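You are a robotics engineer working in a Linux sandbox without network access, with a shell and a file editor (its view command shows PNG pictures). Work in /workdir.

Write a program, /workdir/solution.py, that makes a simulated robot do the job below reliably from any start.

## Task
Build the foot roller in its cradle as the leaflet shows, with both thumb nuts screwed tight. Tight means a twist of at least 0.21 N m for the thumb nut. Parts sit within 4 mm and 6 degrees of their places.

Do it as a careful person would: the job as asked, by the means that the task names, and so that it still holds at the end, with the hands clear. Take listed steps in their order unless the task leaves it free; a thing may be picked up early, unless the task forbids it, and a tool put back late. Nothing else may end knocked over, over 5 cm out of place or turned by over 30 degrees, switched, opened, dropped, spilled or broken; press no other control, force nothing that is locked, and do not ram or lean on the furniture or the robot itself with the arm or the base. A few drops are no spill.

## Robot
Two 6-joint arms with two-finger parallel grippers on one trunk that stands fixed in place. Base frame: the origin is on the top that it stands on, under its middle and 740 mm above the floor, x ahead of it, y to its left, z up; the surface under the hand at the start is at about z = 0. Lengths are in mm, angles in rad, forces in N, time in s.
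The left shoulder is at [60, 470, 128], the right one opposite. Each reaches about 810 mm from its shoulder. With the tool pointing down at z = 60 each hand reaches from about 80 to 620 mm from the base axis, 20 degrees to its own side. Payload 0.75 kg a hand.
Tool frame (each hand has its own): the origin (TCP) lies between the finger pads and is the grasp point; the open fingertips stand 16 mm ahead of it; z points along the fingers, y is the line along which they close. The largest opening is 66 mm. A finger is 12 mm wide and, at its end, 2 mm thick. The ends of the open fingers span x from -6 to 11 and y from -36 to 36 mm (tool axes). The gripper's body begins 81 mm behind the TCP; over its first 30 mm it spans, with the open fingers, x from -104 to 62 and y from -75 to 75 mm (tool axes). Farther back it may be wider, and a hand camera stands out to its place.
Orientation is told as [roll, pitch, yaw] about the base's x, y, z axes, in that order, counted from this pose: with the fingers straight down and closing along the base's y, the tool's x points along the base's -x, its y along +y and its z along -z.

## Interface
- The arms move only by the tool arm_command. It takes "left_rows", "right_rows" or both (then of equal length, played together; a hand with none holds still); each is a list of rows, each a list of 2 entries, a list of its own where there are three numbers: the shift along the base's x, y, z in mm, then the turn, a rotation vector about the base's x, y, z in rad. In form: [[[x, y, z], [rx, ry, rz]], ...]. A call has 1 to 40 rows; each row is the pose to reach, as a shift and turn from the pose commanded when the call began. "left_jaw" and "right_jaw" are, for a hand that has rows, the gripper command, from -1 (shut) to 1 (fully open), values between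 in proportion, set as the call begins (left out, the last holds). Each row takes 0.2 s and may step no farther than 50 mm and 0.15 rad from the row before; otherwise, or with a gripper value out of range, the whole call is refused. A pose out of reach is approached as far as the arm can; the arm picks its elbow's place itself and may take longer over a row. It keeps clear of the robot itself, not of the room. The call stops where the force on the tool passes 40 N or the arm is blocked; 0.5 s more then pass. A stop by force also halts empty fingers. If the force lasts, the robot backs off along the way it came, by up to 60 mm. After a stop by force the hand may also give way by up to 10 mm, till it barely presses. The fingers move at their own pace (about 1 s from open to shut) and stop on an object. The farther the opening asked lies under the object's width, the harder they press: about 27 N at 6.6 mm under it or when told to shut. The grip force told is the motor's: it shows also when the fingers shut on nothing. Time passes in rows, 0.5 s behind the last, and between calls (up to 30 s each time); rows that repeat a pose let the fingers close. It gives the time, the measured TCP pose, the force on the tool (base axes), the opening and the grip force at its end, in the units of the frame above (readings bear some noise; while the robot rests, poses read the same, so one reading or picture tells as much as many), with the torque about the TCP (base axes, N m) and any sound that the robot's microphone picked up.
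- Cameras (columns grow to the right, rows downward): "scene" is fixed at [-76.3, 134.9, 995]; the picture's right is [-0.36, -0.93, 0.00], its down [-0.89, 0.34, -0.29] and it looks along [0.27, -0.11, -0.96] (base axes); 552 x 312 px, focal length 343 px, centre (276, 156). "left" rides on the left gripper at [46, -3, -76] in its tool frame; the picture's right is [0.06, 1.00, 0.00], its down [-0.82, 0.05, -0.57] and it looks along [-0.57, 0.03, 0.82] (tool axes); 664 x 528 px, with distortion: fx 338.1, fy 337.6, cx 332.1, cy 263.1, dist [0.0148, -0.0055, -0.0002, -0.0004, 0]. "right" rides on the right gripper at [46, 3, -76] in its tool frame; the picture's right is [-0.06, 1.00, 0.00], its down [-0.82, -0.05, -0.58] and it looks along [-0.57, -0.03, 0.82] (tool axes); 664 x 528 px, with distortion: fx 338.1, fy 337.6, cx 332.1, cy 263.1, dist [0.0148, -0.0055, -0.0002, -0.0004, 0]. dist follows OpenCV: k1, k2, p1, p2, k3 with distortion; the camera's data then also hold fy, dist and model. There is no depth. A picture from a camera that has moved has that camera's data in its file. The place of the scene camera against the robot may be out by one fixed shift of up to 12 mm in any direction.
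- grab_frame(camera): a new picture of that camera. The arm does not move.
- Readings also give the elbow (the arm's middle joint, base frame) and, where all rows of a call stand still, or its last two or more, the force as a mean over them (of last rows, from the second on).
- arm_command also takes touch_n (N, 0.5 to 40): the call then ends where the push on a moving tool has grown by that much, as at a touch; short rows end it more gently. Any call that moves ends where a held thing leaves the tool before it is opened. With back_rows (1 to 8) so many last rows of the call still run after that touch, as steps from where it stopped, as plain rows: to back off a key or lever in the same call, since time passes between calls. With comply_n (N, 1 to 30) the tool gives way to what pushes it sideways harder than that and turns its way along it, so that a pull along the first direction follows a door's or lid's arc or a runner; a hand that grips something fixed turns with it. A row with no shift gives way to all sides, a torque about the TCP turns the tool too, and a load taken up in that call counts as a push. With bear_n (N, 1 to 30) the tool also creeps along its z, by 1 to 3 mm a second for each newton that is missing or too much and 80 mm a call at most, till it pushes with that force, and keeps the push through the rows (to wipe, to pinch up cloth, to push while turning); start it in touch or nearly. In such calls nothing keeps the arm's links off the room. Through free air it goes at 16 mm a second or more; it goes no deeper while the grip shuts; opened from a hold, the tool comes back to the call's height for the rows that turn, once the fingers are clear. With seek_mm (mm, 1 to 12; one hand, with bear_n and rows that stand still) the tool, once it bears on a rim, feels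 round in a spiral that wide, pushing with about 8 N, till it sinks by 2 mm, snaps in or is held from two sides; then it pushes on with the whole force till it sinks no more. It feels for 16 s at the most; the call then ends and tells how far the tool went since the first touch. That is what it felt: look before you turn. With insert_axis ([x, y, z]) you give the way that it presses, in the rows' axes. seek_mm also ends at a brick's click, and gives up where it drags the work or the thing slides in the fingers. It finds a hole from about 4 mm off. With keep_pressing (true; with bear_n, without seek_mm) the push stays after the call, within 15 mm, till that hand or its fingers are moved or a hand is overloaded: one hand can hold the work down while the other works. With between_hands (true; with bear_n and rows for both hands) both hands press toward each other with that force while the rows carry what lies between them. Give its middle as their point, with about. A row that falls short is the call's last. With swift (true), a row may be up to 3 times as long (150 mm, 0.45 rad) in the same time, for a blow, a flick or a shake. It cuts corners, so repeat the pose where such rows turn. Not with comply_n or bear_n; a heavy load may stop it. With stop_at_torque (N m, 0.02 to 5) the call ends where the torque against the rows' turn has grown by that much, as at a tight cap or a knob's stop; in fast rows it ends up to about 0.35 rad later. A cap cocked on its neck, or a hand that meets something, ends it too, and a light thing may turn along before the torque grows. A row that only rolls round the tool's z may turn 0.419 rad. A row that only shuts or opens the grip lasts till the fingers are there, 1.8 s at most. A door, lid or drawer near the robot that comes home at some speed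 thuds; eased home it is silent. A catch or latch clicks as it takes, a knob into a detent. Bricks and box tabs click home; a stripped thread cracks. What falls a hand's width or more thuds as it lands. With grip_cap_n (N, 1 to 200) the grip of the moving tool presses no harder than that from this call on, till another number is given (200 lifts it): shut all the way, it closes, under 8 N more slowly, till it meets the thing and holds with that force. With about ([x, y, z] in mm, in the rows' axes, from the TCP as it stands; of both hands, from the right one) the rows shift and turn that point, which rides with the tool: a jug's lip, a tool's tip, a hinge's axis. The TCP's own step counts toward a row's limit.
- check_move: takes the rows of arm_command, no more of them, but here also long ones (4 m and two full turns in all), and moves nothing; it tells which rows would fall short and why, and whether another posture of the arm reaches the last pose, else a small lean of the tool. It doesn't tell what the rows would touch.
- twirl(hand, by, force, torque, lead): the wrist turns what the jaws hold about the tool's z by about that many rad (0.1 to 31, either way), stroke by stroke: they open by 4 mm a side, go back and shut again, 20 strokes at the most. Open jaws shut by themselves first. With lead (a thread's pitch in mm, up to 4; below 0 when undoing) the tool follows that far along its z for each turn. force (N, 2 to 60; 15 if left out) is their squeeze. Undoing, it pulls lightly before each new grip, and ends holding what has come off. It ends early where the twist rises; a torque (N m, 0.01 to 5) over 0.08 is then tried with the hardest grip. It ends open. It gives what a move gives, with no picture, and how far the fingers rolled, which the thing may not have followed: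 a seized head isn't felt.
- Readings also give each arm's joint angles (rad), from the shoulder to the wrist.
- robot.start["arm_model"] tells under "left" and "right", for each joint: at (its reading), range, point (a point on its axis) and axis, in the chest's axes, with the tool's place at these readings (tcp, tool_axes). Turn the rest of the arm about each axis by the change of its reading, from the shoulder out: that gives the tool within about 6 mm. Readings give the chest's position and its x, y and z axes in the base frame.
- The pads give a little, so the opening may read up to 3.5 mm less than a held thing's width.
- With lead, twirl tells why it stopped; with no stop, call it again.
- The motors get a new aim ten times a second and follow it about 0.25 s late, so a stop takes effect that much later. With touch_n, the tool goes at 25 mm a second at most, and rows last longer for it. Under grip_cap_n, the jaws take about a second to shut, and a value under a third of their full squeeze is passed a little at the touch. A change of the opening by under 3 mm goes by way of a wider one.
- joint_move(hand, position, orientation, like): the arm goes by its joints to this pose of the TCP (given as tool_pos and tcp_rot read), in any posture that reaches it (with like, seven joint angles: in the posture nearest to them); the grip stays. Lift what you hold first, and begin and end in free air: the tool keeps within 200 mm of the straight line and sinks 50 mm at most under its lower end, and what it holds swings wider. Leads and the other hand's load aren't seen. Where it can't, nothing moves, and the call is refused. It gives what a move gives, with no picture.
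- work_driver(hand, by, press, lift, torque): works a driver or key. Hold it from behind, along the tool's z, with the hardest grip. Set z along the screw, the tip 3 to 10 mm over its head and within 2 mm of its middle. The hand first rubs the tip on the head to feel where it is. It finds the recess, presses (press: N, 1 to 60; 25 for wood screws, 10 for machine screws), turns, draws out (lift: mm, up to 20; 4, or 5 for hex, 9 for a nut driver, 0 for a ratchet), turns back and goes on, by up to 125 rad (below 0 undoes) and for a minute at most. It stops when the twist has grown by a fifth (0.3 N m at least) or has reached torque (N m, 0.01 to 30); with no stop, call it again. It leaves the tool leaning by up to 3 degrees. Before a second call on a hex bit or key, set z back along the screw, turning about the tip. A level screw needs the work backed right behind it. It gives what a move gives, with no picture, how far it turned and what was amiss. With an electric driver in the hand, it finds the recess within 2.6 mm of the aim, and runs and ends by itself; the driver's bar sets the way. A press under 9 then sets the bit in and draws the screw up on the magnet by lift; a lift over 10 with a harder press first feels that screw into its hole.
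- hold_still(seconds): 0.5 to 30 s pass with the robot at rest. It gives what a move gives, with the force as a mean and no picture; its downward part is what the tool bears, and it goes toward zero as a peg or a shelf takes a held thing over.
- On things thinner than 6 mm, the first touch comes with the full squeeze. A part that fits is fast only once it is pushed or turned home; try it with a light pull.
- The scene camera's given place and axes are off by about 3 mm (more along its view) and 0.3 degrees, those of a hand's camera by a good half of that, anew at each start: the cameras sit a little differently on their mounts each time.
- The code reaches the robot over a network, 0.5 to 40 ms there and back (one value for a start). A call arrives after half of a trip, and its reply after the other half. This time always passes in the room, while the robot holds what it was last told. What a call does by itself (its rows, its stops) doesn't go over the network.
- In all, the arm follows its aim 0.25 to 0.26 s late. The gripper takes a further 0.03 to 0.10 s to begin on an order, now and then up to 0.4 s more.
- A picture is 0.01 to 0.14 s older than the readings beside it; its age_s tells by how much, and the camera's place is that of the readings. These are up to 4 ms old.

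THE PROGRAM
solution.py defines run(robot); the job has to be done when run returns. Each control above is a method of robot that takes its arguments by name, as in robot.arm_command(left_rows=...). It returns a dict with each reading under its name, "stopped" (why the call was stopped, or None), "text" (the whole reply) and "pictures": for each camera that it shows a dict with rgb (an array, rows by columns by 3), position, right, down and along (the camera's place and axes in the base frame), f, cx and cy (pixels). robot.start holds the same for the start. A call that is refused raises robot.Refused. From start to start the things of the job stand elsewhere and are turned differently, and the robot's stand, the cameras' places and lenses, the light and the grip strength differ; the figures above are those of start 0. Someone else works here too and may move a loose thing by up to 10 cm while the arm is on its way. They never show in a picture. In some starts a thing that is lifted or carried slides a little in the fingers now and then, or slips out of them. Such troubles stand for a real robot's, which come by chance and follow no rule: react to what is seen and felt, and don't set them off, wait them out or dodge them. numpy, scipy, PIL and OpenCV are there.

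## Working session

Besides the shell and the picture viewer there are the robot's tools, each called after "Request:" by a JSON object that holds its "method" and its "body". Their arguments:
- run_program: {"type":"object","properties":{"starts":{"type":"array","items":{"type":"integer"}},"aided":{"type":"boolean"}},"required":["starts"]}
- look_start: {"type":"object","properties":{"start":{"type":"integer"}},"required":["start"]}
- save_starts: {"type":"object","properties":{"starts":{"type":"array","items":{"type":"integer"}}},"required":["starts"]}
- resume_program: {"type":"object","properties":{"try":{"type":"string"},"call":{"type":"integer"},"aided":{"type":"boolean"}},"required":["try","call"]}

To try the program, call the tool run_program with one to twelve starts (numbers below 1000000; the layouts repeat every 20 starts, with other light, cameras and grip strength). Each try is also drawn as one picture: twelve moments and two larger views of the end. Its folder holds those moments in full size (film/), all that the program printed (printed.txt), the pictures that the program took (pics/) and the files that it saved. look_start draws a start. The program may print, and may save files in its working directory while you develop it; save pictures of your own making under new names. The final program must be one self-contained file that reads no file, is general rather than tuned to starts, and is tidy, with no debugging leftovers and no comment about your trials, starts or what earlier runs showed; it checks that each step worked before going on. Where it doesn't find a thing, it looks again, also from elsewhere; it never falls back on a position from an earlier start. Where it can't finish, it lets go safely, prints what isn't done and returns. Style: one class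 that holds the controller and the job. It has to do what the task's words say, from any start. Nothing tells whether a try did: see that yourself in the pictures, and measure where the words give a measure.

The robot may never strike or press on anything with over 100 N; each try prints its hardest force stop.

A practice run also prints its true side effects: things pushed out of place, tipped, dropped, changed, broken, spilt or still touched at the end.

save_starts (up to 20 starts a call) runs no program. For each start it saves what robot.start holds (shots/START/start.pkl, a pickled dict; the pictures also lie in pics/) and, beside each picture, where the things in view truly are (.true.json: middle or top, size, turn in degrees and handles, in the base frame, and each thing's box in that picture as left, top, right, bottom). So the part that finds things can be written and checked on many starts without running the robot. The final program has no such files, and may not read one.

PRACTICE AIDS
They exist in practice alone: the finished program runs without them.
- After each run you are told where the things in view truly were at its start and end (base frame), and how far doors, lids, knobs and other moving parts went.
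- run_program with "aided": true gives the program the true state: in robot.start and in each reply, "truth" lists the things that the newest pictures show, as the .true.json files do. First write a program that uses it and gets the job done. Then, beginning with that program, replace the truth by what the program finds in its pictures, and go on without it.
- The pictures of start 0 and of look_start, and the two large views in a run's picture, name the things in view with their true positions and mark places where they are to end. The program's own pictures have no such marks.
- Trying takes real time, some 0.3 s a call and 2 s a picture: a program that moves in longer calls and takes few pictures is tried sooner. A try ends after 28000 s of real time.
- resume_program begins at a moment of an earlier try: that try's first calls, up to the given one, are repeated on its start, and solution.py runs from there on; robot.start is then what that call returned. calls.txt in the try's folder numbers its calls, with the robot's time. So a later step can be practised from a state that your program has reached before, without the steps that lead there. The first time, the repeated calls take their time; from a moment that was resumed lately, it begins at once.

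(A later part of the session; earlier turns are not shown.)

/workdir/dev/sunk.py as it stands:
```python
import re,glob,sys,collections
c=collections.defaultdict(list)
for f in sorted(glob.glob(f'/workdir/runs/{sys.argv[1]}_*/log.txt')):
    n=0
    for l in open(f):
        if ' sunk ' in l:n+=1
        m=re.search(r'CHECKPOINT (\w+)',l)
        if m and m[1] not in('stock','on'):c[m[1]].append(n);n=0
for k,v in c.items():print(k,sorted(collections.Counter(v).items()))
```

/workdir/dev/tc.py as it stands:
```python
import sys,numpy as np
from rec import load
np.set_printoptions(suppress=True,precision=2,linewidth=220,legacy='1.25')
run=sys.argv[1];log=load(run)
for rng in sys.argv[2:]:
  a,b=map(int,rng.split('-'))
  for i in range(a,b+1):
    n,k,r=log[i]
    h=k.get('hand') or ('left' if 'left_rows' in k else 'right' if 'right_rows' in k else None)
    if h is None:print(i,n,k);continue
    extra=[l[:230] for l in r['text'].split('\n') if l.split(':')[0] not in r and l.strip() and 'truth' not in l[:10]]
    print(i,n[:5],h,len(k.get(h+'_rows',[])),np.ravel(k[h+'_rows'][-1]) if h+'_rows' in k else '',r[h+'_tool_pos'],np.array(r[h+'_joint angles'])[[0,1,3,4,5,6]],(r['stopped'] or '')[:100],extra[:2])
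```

```bash
cd /workdir && cp dev/final021.py solution.py; for d in runs/023_*; do echo "== $d"; grep -E 'SETBACK|AXLES|DROPPED|FALSE|STOPPED|CRASH|on cheek|stray ' $d/log.txt | cut -c1-170; done; cd dev; python sunk.py 023
```

```text
== runs/023_start104
[201 295] SETBACK RuntimeError('the roller is not where it was')
[215 322] stray roller 311 0.94 tilt 0 [308.29 419.65  25.07] ([314.0, 419.0, 25.0], -30.0, 0, [0.0, 49.0])
[366 503] AXLES [([280.0, -16.0, 76.0], 0), ([280.0, 28.0, 76.0], 2), ([280.0, 77.0, 76.0], 1)]
[445 652] STOPPED ['stopped in row 29 (right hand): the torque grew by the amount asked; the commanded pose is now the measured one'] [278.86 -53.46 165.05]
[490 703] DROPPED near [1.38 0.83 7.  ]
[490 703] SETBACK RuntimeError('the held thing left the tool')
[539 832] STOPPED ['stopped in row 5 (left hand): the torque grew by the amount asked; the commanded pose is now the measured one'] [277.89 114.98 164.03]
== runs/023_start105
[209 289] SETBACK RuntimeError('the roller is not where it was')
[223 316] stray roller 316 0.96 tilt 0 [363.69  50.34  24.37] ([364.0, 51.0, 25.0], 173.0, 0, [0.0, 49.0])
[335 449] SETBACK RuntimeError('the bead is not seen at its place')
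[335 449] SETBACK LookupError('the frame no longer stands upright in its cradle')
[335 449] SETBACK LookupError('the frame no longer stands upright in its cradle')
[335 449] SETBACK LookupError('the frame no longer stands upright in its cradle')
== runs/023_start106
[334 457] AXLES [([330.0, -66.0, 76.0], 1), ([329.0, -19.0, 76.0], 0), ([330.0, 27.0, 76.0], 1)]
[418 612] STOPPED ['stopped in row 13 (right hand): the torque grew by the amount asked; the commanded pose is now the measured one'] [ 333.24 -102.66  167.02]
[481 685] DROPPED near [0.58 3.68 7.  ]
[481 685] SETBACK RuntimeError('the held thing left the tool')
[496 712] on cheek 0.20 [328.  40.]
[509 739] stray nut 131 0.78 tilt 90 [ 694.46 -486.35   14.87] ([691.0, -488.0, 15.0], 180.0, 90, [-3.0, 33.0])
[519 763] STOPPED ['right hand out of reach, approached as far as the arm can: row 35 (row 35: joint 5 at its end (1 is at the shoulder); short by 11.0 mm and 0.0 rad)'] 
[519 763] SETBACK RuntimeError('the right hand fell short')
[539 800] STOPPED ['right hand out of reach, approached as far as the arm can: row 2 (row 2: joint 5 at its end (1 is at the shoulder); short by 10.0 mm and 0.035 rad)'] 
[539 800] SETBACK RuntimeError('the right hand fell short')
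[562 840] STOPPED ['stopped in row 1 (right hand): the force on the tool passed its limit at 45 N (the readings are from after the stop); the commanded pose is now the me
[562 840] SETBACK RuntimeError('stopped in row 1 (right hand): the force on the tool passed its limit at 45 N (the readings are from after the stop); the commanded pose i
[689 1072] STOPPED ['stopped in row 7 (left hand): the torque grew by the amount asked; the commanded pose is now the measured one'] [334.48  67.03 165.41]
== runs/023_start107
[327 448] AXLES [([280.0, -17.0, 76.0], 0), ([280.0, 29.0, 76.0], 0), ([279.0, 77.0, 76.0], 1)]
[414 599] STOPPED ['stopped in row 29 (right hand): the torque grew by the amount asked; the commanded pose is now the measured one'] [282.8  -50.38 165.71]
[467 665] FALSE HIT [1.95 4.61 0.  ]
[485 685] SETBACK RuntimeError('the nut is not on its stud')
[501 713] on cheek 0.21 [283.  82.]
[515 745] stray nut 149 0.82 tilt 55 [262.93 277.    14.3 ] ([264.0, 275.0, 15.0], 117.0, 51, [-7.0, 36.0])
[523 765] SETBACK RuntimeError('the nut is not in the fingers')
[531 781] on cheek 0.21 [283.  82.]
[543 806] stray nut 149 0.81 tilt 55 [262.14 274.67  14.19] ([263.0, 273.0, 15.0], 117.0, 52, [-7.0, 36.0])
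[654 1008] STOPPED ['stopped in row 5 (left hand): the torque grew by the amount asked; the commanded pose is now the measured one'] [282.89 117.38 166.15]
== runs/023_start108
[345 448] AXLES [([281.0, -15.0, 76.0], 0), ([281.0, 31.0, 76.0], 1), ([279.0, 77.0, 76.0], 1)]
[345 448] SETBACK RuntimeError('FAKE refusal')
[501 692] STOPPED ['stopped in row 29 (right hand): the torque grew by the amount asked; the commanded pose is now the measured one'] [281.58 -51.27 166.2 ]
[560 762] DROPPED high [ -3.5  -71.69  14.69]
[560 762] SETBACK RuntimeError('the held thing left the tool')
[574 787] on cheek 0.63 [280.  43.]
[574 787] stray nut 136 0.87 tilt 0 [279.4   43.15 150.02] ([277.0, 42.0, 151.0], -168.0, 0, [140.0, 161.0])
[653 939] STOPPED ['stopped in row 5 (left hand): the torque grew by the amount asked; the commanded pose is now the measured one'] [283.17 116.85 165.25]
== runs/023_start109
[342 455] AXLES [([280.0, -16.0, 76.0], 0), ([281.0, 32.0, 76.0], 2), ([279.0, 75.0, 76.0], 2)]
[428 609] STOPPED ['stopped in row 29 (right hand): the torque grew by the amount asked; the commanded pose is now the measured one'] [281.05 -49.71 165.9 ]
[488 684] DROPPED high [ -3.34 -38.66  25.6 ]
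[488 684] SETBACK RuntimeError('the held thing left the tool')
[502 708] on cheek 0.61 [277.  79.]
[502 708] stray nut 108 0.91 tilt 0 [274.87  76.91 149.88] ([274.0, 75.0, 151.0], -94.0, 0, [140.0, 161.0])
[568 850] STOPPED ['stopped in row 4 (left hand): the torque grew by the amount asked; the commanded pose is now the measured one'] [281.12 116.85 165.5 ]
== runs/023_start110
[145 225] SETBACK RuntimeError('the roller is not where it was')
[159 252] stray roller 314 0.95 tilt 0 [380.17 447.3   24.2 ] ([378.0, 448.0, 25.0], -149.0, 0, [0.0, 49.0])
[374 506] AXLES [([330.0, -65.0, 76.0], 0), ([329.0, -20.0, 76.0], 1), ([328.0, 27.0, 76.0], 1)]
[374 506] SETBACK RuntimeError('FAKE refusal')
[481 646] DROPPED high [-3.34 19.75 27.49]
[481 646] SETBACK RuntimeError('the held thing left the tool')
[495 671] on cheek 0.51 [343.  73.]
[495 671] stray nut 31 0.34 tilt 55 [342.23  74.23 154.12] ([328.0, -87.0, 152.0], 156.0, 7, [139.0, 165.0])
[599 858] SETBACK RuntimeError('the nut is not on its stud')
[615 888] on cheek 0.67 [340. -59.]
[615 888] stray nut 117 0.97 tilt 0 [340.85 -59.02 149.81] ([337.0, -59.0, 151.0], 151.0, 0, [140.0, 161.0])
[694 1030] STOPPED ['stopped in row 29 (right hand): the torque grew by the amount asked; the commanded pose is now the measured one'] [ 332.24 -104.72  166.55]
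[728 1069] on cheek 0.53 [343.  73.]
[728 1069] stray nut 39 0.42 tilt 55 [340.68  74.68 154.12] ([330.0, -103.0, 150.0], 167.0, 0, [140.0, 161.0])
[734 1081] stray nut 111 0.74 tilt 90 [ 236.23 -514.89   15.12] ([231.0, -516.0, 15.0], 91.0, 90, [-5.0, 36.0])
[859 1297] STOPPED ['stopped in row 6 (left hand): the torque grew by the amount asked; the commanded pose is now the measured one'] [335.    64.53 165.33]
== runs/023_start111
[315 448] AXLES [([281.0, -17.0, 76.0], 1), ([281.0, 33.0, 76.0], 2), ([279.0, 76.0, 76.0], 0)]
[399 515] SETBACK RuntimeError('the cheek does not go in')
[496 649] DROPPED high [ 0.5  45.32 25.56]
[496 649] SETBACK RuntimeError('the held thing left the tool')
[511 676] on cheek 0.64 [280. -11.]
[511 676] stray nut 154 0.99 tilt 0 [280.39 -10.99 149.91] ([281.0, -10.0, 151.0], 100.0, 0, [140.0, 161.0])
[568 804] STOPPED ['stopped in row 29 (right hand): the torque grew by the amount asked; the commanded pose is now the measured one'] [278.61 -54.3  164.39]
[681 1002] STOPPED ['stopped in row 5 (left hand): the torque grew by the amount asked; the commanded pose is now the measured one'] [283.38 114.16 166.26]
== runs/023_start112
[333 446] AXLES [([229.0, -66.0, 76.0], 1), ([229.0, -22.0, 76.0], 2), ([230.0, 26.0, 76.0], 0)]
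[419 611] STOPPED ['stopped in row 3 (right hand): the torque grew by the amount asked; the commanded pose is now the measured one'] [ 229.29 -101.7   166.22]
[485 690] DROPPED near [ 3.11 -2.21  7.  ]
[485 690] SETBACK RuntimeError('the held thing left the tool')
[500 716] on cheek 0.51 [232.  43.]
[500 716] stray nut 144 0.74 tilt 90 [233.55  39.94 154.87] ([234.0, 36.0, 155.0], 35.0, 90, [135.0, 175.0])
[595 898] STOPPED ['stopped in row 5 (left hand): the torque grew by the amount asked; the commanded pose is now the measured one'] [232.56  66.22 165.23]
== runs/023_start114
[348 457] AXLES [([280.0, -17.0, 76.0], 0), ([283.0, 28.0, 76.0], 3), ([280.0, 76.0, 76.0], 0)]
[431 520] SETBACK RuntimeError('the cheek does not go in')
[576 761] STOPPED ['stopped in row 29 (right hand): the torque grew by the amount asked; the commanded pose is now the measured one'] [275.02 -51.25 165.18]
[632 830] FALSE HIT [1.95 4.61 0.  ]
[648 850] SETBACK RuntimeError('the nut is not on its stud')
[664 878] on cheek 0.22 [280.  70.]
[678 905] stray nut 186 0.84 tilt 90 [271.5  236.17  14.8 ] ([279.0, 234.0, 15.0], 179.0, 90, [-4.0, 34.0])
[763 1078] STOPPED ['stopped in row 5 (left hand): the torque grew by the amount asked; the commanded pose is now the measured one'] [274.76 117.15 165.27]
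== runs/023_start117
[332 446] AXLES [([181.0, -15.0, 76.0], 0), ([181.0, 32.0, 76.0], 1), ([181.0, 77.0, 76.0], 1)]
[332 446] SETBACK RuntimeError('FAKE refusal')
[389 530] SETBACK RuntimeError('the cheek is not where it was')
[403 557] stray cheek 331 0.86 tilt 0 [ 212.16 -375.57    6.32] ([213.0, -372.0, 7.0], 58.0, 0, [0.0, 14.0])
[463 634] DROPPED high [ 0.69 19.13 24.66]
[463 634] SETBACK RuntimeError('the held thing left the tool')
[478 660] on cheek 0.68 [184. -38.]
[478 660] stray nut 140 0.97 tilt 0 [183.57 -36.01 149.97] ([181.0, -33.0, 151.0], 134.0, 0, [140.0, 161.0])
[541 801] STOPPED ['stopped in row 3 (right hand): the torque grew by the amount asked; the commanded pose is now the measured one'] [180.85 -56.34 165.68]
[651 1001] STOPPED ['stopped in row 3 (left hand): the torque grew by the amount asked; the commanded pose is now the measured one'] [183.44 112.11 165.36]
== runs/023_start119
[348 464] AXLES [([280.0, -15.0, 76.0], 1), ([282.0, 27.0, 76.0], 3), ([279.0, 75.0, 76.0], 2)]
[407 523] DROPPED near [-3.76 -1.14  7.  ]
[407 523] SETBACK RuntimeError('the held thing left the tool')
[454 638] STOPPED ['stopped in row 28 (right hand): the torque grew by the amount asked; the commanded pose is now the measured one'] [284.41 -54.7  165.55]
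[482 670] SETBACK RuntimeError('the nut is not where it was')
[572 850] STOPPED ['stopped in row 4 (left hand): the torque grew by the amount asked; the commanded pose is now the measured one'] [285.09 114.34 165.65]
axle [(1, 35), (2, 1)]
roller [(2, 46), (3, 1), (4, 1)]
bead [(2, 27), (3, 4), (4, 3)]
cheek [(2, 5), (3, 2), (4, 1), (6, 1), (13, 2)]
nut [(0, 2), (1, 19), (2, 1)]
```

```bash
cd /workdir && tail -22 runs/023_start105/log.txt | cut -c1-200
```

```text
[285 402] sight 115 0.57 [0.27 0.27 0.11] [ 0.1  -1.28 -1.3 ]
[287 404] steer 0 [ 0.57 -0.31] turn -0.0 z 4.20
[288 405] sunk [0. 0.] [-1.47  0.84 -5.36] 0.03 6.65 ([279.0, 28.0, 149.0], -45.0, 3, [132.0, 167.0])
[291 407] steer 2 [0.21 0.12] turn -0.0 z 5.10
[293 409] sunk [0. 0.] [ 0.96 -0.37 -0.3 ] 0.01 17.35 ([281.0, 30.0, 142.0], -45.0, 2, [124.0, 159.0])
[295 410] held [82, 83, 83, 73, 72, 71, 62, 68, 85, 86, 85] 0.84 [-0.68 -0.39  0.76 11.53 -8.41 -1.35] [280.56  30.93 129.41] ([279.0, 29.0, 147.0], -45.0, 2, [130.0, 164.0])
[303 416] steer 8 [-0.62 -0.2 ] turn -0.0 z 5.80
[305 418] sunk [-0.5   0.25] [ 1.63 -0.97 -0.78] 0.01 16.59 ([281.0, 30.0, 142.0], -45.0, 2, [124.0, 159.0])
[308 420] held [87, 87, 86, 73, 71, 69, 78, 83, 90, 87, 81] 0.88 [ 0.08 -0.21 -0.09  7.41  0.64 -0.87] [279.22  28.4  133.12] ([278.0, 27.0, 150.0], -45.0, 3, [133.0, 168.0])
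[310 422] steer 2 [0.01 0.22] turn -0.0 z 10.50
[311 423] sunk [-0.5   0.25] [-0.3  -0.39 -4.38] 0.03 7.84 ([280.0, 29.0, 138.0], -45.0, 4, [120.0, 156.0])
[313 426] down 0 [ 0.75  0.26 -0.76] 5.40 ([280.0, 29.0, 76.0], -45.0, 3, [59.0, 93.0])
[325 435] steer 11 [-6.11  2.96] turn 0.0 z 2.70
[325 435] LEANT [-3.61  0.53  0.  ] ([281.0, 28.0, 78.0], -102.0, 3, [15.0, 141.0])
[329 441] check frame 126 0.19
[331 443] check frame 92 0.15
[333 445] check frame 62 0.12
[335 449] check frame 65 0.13
[335 449] SETBACK RuntimeError('the bead is not seen at its place')
[335 449] SETBACK LookupError('the frame no longer stands upright in its cradle')
[335 449] SETBACK LookupError('the frame no longer stands upright in its cradle')
[335 449] SETBACK LookupError('the frame no longer stands upright in its cradle')
```

```bash
cd /workdir && for x in "023_start106 496 600" "023_start107 515 570"; do set -- $x; echo == $1; awk -F'[][ ]' -v a=$2 -v b=$3 '$2>=a && $2<=b' runs/$1/log.txt | grep -v stock | cut -c1-250; done; cd dev; python tc.py 023_start106 516-521 537-540 558-563 | cut -c1-260
```

```text
== 023_start106
[496 712] on cheek 0.20 [328.  40.]
[503 728] strays nut [(0.03, array([319., 118.])), (0.03, array([ 247., -266.])), (0.03, array([ 388., -329.]))]
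[505 732] strays nut [(0.71, array([ 694., -506.])), (0.1, array([ 355., -188.])), (0.04, array([ 328., -173.]))]
[509 739] strays nut [(0.7, array([ 694., -488.])), (0.02, array([ 619., -590.])), (0.01, array([ 535., -542.]))]
[509 739] stray nut 131 0.78 tilt 90 [ 694.46 -486.35   14.87] ([691.0, -488.0, 15.0], 180.0, 90, [-3.0, 33.0])
[509 739] PLAN nut right tilt 1.57 lean 0.60 -0.00 True [ 694.65 -475.85] (array([207.42, -37.42]), 1.57)
[511 747] close nut 56 0.72 [-0.03  0.33 -0.33] [ 694.62 -475.53   14.54] ([691.0, -488.0, 15.0], 180.0, 90, [-3.0, 33.0])
[513 748] close nut 48 0.64 [-0.31  0.1  -0.08] [ 694.31 -475.43   14.46] ([691.0, -488.0, 15.0], 180.0, 90, [-3.0, 33.0])
[515 750] steer 2 [-0.12  0.22] turn 0.0 z 6.10
[517 752] grip [-0.73 -0.14 -2.39] 20.20 24.80
[519 763] STOPPED ['right hand out of reach, approached as far as the arm can: row 35 (row 35: joint 5 at its end (1 is at the shoulder); short by 11.0 mm and 0.0 rad)'] [200.   -31.94 270.43]
[519 763] SETBACK RuntimeError('the right hand fell short')
[520 763] REFUSED joint_move
[522 771] held [18, 41, 39, 22, 26, 15, 9] 0.42 [ 0.89  1.18  1.07  0.74 -0.    1.46] [ 687.4  -473.7    54.18] ([683.0, -487.0, 55.0], -179.0, 90, [37.0, 74.0])
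[525 774] steer 2 [0.97 0.08] turn -0.0 z 7.20
[528 778] PLAN nut right tilt 1.57 lean 0.60 0.00 True [ 694.31 -475.43] (array([207.42, -37.42]), 1.57)
[530 781] close nut 62 0.67 [-0.85  0.52 -0.42] [ 693.46 -474.91   14.04] ([690.0, -487.0, 15.0], -180.0, 90, [-4.0, 33.0])
[532 783] close nut 48 0.63 [ 0.17  0.29 -0.07] [ 693.63 -474.62   13.97] ([690.0, -487.0, 15.0], -180.0, 90, [-4.0, 33.0])
[534 785] steer 2 [ 0.5 -0.2] turn 0.0 z 7.00
[536 787] grip [-0.83 -0.03 -3.02] 20.30 25.20
[539 800] STOPPED ['right hand out of reach, approached as far as the arm can: row 2 (row 2: joint 5 at its end (1 is at the shoulder); short by 10.0 mm and 0.035 rad)'] [195.97 -41.1  116.35]
[539 800] SETBACK RuntimeError('the right hand fell short')
[541 802] regain [-0.58  2.27 -4.11 -0.01  0.   -0.  ] None
[544 812] held [20, 45, 42, 26, 27, 12, 13] 0.45 [ 0.47  1.37 -0.47  0.24 -0.03  0.69] [ 691.08 -472.7    58.05] ([688.0, -486.0, 58.0], -179.0, 90, [40.0, 77.0])
[549 816] steer 4 [0.11 0.93] turn -0.0 z 4.70
[552 820] PLAN nut right tilt 1.57 lean 0.60 0.00 True [ 693.63 -474.62] (array([207.42, -37.42]), 1.57)
[554 823] close nut 58 0.63 [ 0.49  0.49 -0.41] [ 694.12 -474.13   13.56] ([691.0, -487.0, 15.0], -179.0, 90, [-4.0, 33.0])
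[556 825] close nut 60 0.67 [0.15 0.27 0.14] [ 694.27 -473.86   13.69] ([691.0, -487.0, 15.0], -179.0, 90, [-4.0, 33.0])
[557 825] steer 1 [0.27 0.31] turn 0.0 z 7.40
[559 828] grip [-0.6   0.99 -2.15] 20.10 24.90
[562 840] STOPPED ['stopped in row 1 (right hand): the force on the tool passed its limit at 45 N (the readings are from after the stop); the commanded pose is now the measured one'] [191.86 -34.36  76.43]
[562 840] SETBACK RuntimeError('stopped in row 1 (right hand): the force on the tool passed its limit at 45 N (the readings are from after the stop); the commanded pose is now the measured one')
[564 843] regain [ 0.54 -1.65 -8.84 -0.02  0.01 -0.  ] None
[566 852] held [21, 43, 47, 27, 26, 9, 11] 0.44 [ 0.48  1.43 -0.44  0.43 -0.02  0.56] [ 691.48 -473.32   58.79] ([689.0, -486.0, 59.0], 179.0, 89, [40.0, 77.0])
[572 857] steer 5 [ 0.24 -0.22] turn 0.0 z 4.50
[575 861] PLAN nut right tilt 1.57 lean 0.60 0.00 True [ 694.27 -473.86] (array([207.42, -37.42]), 1.57)
[577 864] close nut 55 0.67 [-0.02  1.03 -0.14] [ 694.25 -472.84   13.55] ([690.0, -486.0, 15.0], -179.0, 90, [-4.0, 33.0])
[579 866] close nut 60 0.67 [-0.86  0.21  0.23] [ 693.39 -472.62   13.78] ([690.0, -486.0, 15.0], -179.0, 90, [-4.0, 33.0])
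[580 866] steer 1 [ 0.31 -0.17] turn 0.0 z 6.90
[582 869] grip [ 0.98  0.29 -0.02] 20.60 24.90
[586 882] held [40, 41, 50, 45, 36, 37, 38] 0.50 [-0.7   0.53  1.17 -0.42  0.    1.96] [207.02 -36.41  59.16] ([197.0, -31.0, 61.0], -134.0, 89, [40.0, 82.0])
[588 884] steer 1 [-0.09  0.83] turn 0.0 z 5.70
[591 887] PLAN nut right tilt 1.57 lean 0.89 0.63 False [207.42 -37.42] (array([200.,   0.]), 0.0)
[593 896] close nut 52 1.00 [-1.31 -2.14 -0.42] [206.11 -39.56  14.58] ([195.0, -34.0, 15.0], -135.0, 90, [-6.0, 36.0])
[595 898] close nut 51 0.98 [-0.34  0.82  0.15] [205.78 -38.74  14.73] ([195.0, -34.0, 15.0], -135.0, 90, [-6.0, 36.0])
[598 900] steer 3 [-0.26 -0.61] turn 0.0 z 3.80
[600 902] grip [ 1.3  -0.07 -1.45] 28.50 24.90
== 023_start107
[515 745] strays nut [(0.73, array([262., 277.])), (0.03, array([ 160., -413.])), (0.02, array([ 154., -524.]))]
[515 745] stray nut 149 0.82 tilt 55 [262.93 277.    14.3 ] ([264.0, 275.0, 15.0], 117.0, 51, [-7.0, 36.0])
[515 745] PLAN nut left tilt 0.96 lean 0.30 -0.17 True [262.3  268.42] (array([102.58, 112.58]), 1.57)
[517 760] close nut 60 0.88 [-1.03 -0.34 -0.25] [261.28 268.08   8.02] ([264.0, 275.0, 15.0], 117.0, 51, [-7.0, 36.0])
[519 761] close nut 53 0.77 [-0.31 -0.33 -0.41] [260.97 267.75   7.61] ([264.0, 275.0, 15.0], 117.0, 51, [-7.0, 36.0])
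[521 763] steer 2 [-0.29 -0.4 ] turn 0.0 z 7.30
[523 765] grip [ 0.52 -0.49 -0.49] 30.60 24.90
[523 765] SETBACK RuntimeError('the nut is not in the fingers')
[531 781] on cheek 0.21 [283.  82.]
[537 794] strays nut [(0.72, array([265., 277.])), (0.03, array([370., -62.])), (0.02, array([460., -38.]))]
[543 806] strays nut [(0.72, array([262., 274.])), (0.03, array([ 157., -404.])), (0.02, array([ 157., -539.]))]
[543 806] stray nut 149 0.81 tilt 55 [262.14 274.67  14.19] ([263.0, 273.0, 15.0], 117.0, 52, [-7.0, 36.0])
[543 806] PLAN nut left tilt 0.96 lean 0.30 -0.17 True [261.56 266.09] (array([102.58, 112.58]), 1.57)
[545 822] close nut 62 0.89 [-0.74 -0.37 -0.3 ] [260.82 265.72   7.88] ([263.0, 273.0, 15.0], 117.0, 52, [-7.0, 36.0])
[547 823] close nut 58 0.84 [-0.33  0.06 -0.4 ] [260.48 265.78   7.48] ([263.0, 273.0, 15.0], 117.0, 52, [-7.0, 36.0])
[549 825] steer 2 [-0.03 -0.09] turn 0.0 z 6.10
[551 827] grip [ 0.99  0.19 -0.95] 20.70 24.80
[554 832] held [59, 59, 59, 62, 28, 30, 25] 0.59 [-0.18  0.26  0.4   0.46  0.01  0.06] [102.84 115.31  62.28] ([109.0, 121.0, 62.0], 139.0, 92, [41.0, 84.0])
[557 835] steer 2 [ 0.34 -0.48] turn -0.0 z 6.40
[560 838] PLAN nut left tilt 1.57 lean 0.99 0.55 False [102.58 112.58] (array([140.,  30.]), 0.0)
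[562 843] close nut 52 1.00 [-1.48 -3.13 -1.17] [101.1  109.44  13.83] ([111.0, 115.0, 15.0], 136.0, 90, [-6.0, 36.0])
[564 845] close nut 41 0.98 [ 0.35 -0.63  0.35] [101.44 108.81  14.18] ([111.0, 115.0, 15.0], 136.0, 90, [-6.0, 36.0])
[566 846] steer 2 [ 0.   -0.14] turn -0.0 z 5.30
[568 848] grip [-0.23 -0.03 -1.54] 28.40 24.90
516 arm_c right 1 [ -1.56   0.05 -10.62   0.     0.02  -0.  ] [688.9, -484.2, 20.3] [-0.02  0.74  1.25  0.01  0.57 -0.09]  []
517 arm_c right 3 [0. 0. 0. 0. 0. 0.] [687.1, -484.3, 17.5] [-0.02  0.74  1.25  0.01  0.58 -0.09]  []
518 arm_c right 9 [-0.33  1.54 61.21  0.01 -0.03  0.01] [685.7, -482.8, 59.7] [-0.03  0.68  1.22  0.03  0.68 -0.11]  []
519 arm_c right 40 [-500.77  453.14  -13.35   -2.75   -1.21   -0.32] [194.1, -33.9, 273.0] [ 1.36  0.61  1.94 -2.88  2.19 -0.41]  []
520 arm_c right 36 [ 494.69 -447.72 -211.87    2.77    1.22    0.28] [680.5, -484.0, 58.6] [-0.03  0.66  1.26  0.03  0.65 -0.1 ]  []
521 grab_frame {'camera': 'right'}
537 arm_c right 40 [-499.48  429.84  107.31    0.02    0.18   -2.35] [191.9, -56.9, 187.2] [ 1.14  0.63  0.88  0.33  2.12 -2.8 ]  []
538 arm_c right 4 [   8.67   25.86 -123.37   -0.32    0.1    -0.01] [195.3, -44.6, 118.5] [ 1.15  0.85  0.76  0.32  2.19 -2.75]  []
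539 arm_c right 6 [ -4.76 -17.99  80.12   0.2   -0.06   0.  ] [186.9, -56.7, 189.3] [ 1.15  0.62  0.89  0.33  2.12 -2.79]  []
540 joint right 0  [190.7, -58.7, 195.7] [ 1.14  0.6   0.89  0.33  2.11 -2.79]  []
558 arm_c right 3 [0. 0. 0. 0. 0. 0.] [687.3, -481.4, 16.9] [-0.03  0.74  1.25  0.07  0.58 -0.14]  []
559 arm_c right 9 [-0.34 -3.46 61.27 -0.02 -0.03 -0.  ] [685.3, -482.8, 58.2] [-0.03  0.68  1.22  0.05  0.68 -0.14]  []
560 arm_c right 40 [-498.39  450.24   -5.18    2.1     0.91   -1.48] [194.6, -33.6, 81.0] [ 1.58  0.32  2.3  -2.15  0.96 -0.49]  []
561 arm_c right 1 [ -0.11   0.46 -15.95   0.     0.     0.  ] [190.4, -31.5, 82.1] [ 1.58  0.32  2.3  -2.17  0.98 -0.48] stopped in row 1 (right hand): the force on the tool passed its limit at 45 N (the readings are from []
562 arm_c right 8 [  1.67  -2.97 125.4    0.01  -0.    -0.01] [191.8, -34.6, 197.6] [ 1.58 -0.01  2.22 -1.84  0.79 -0.98]  []
563 joint right 0  [192.6, -35.0, 198.2] [ 1.58 -0.01  2.21 -1.84  0.8  -0.99]  []
```

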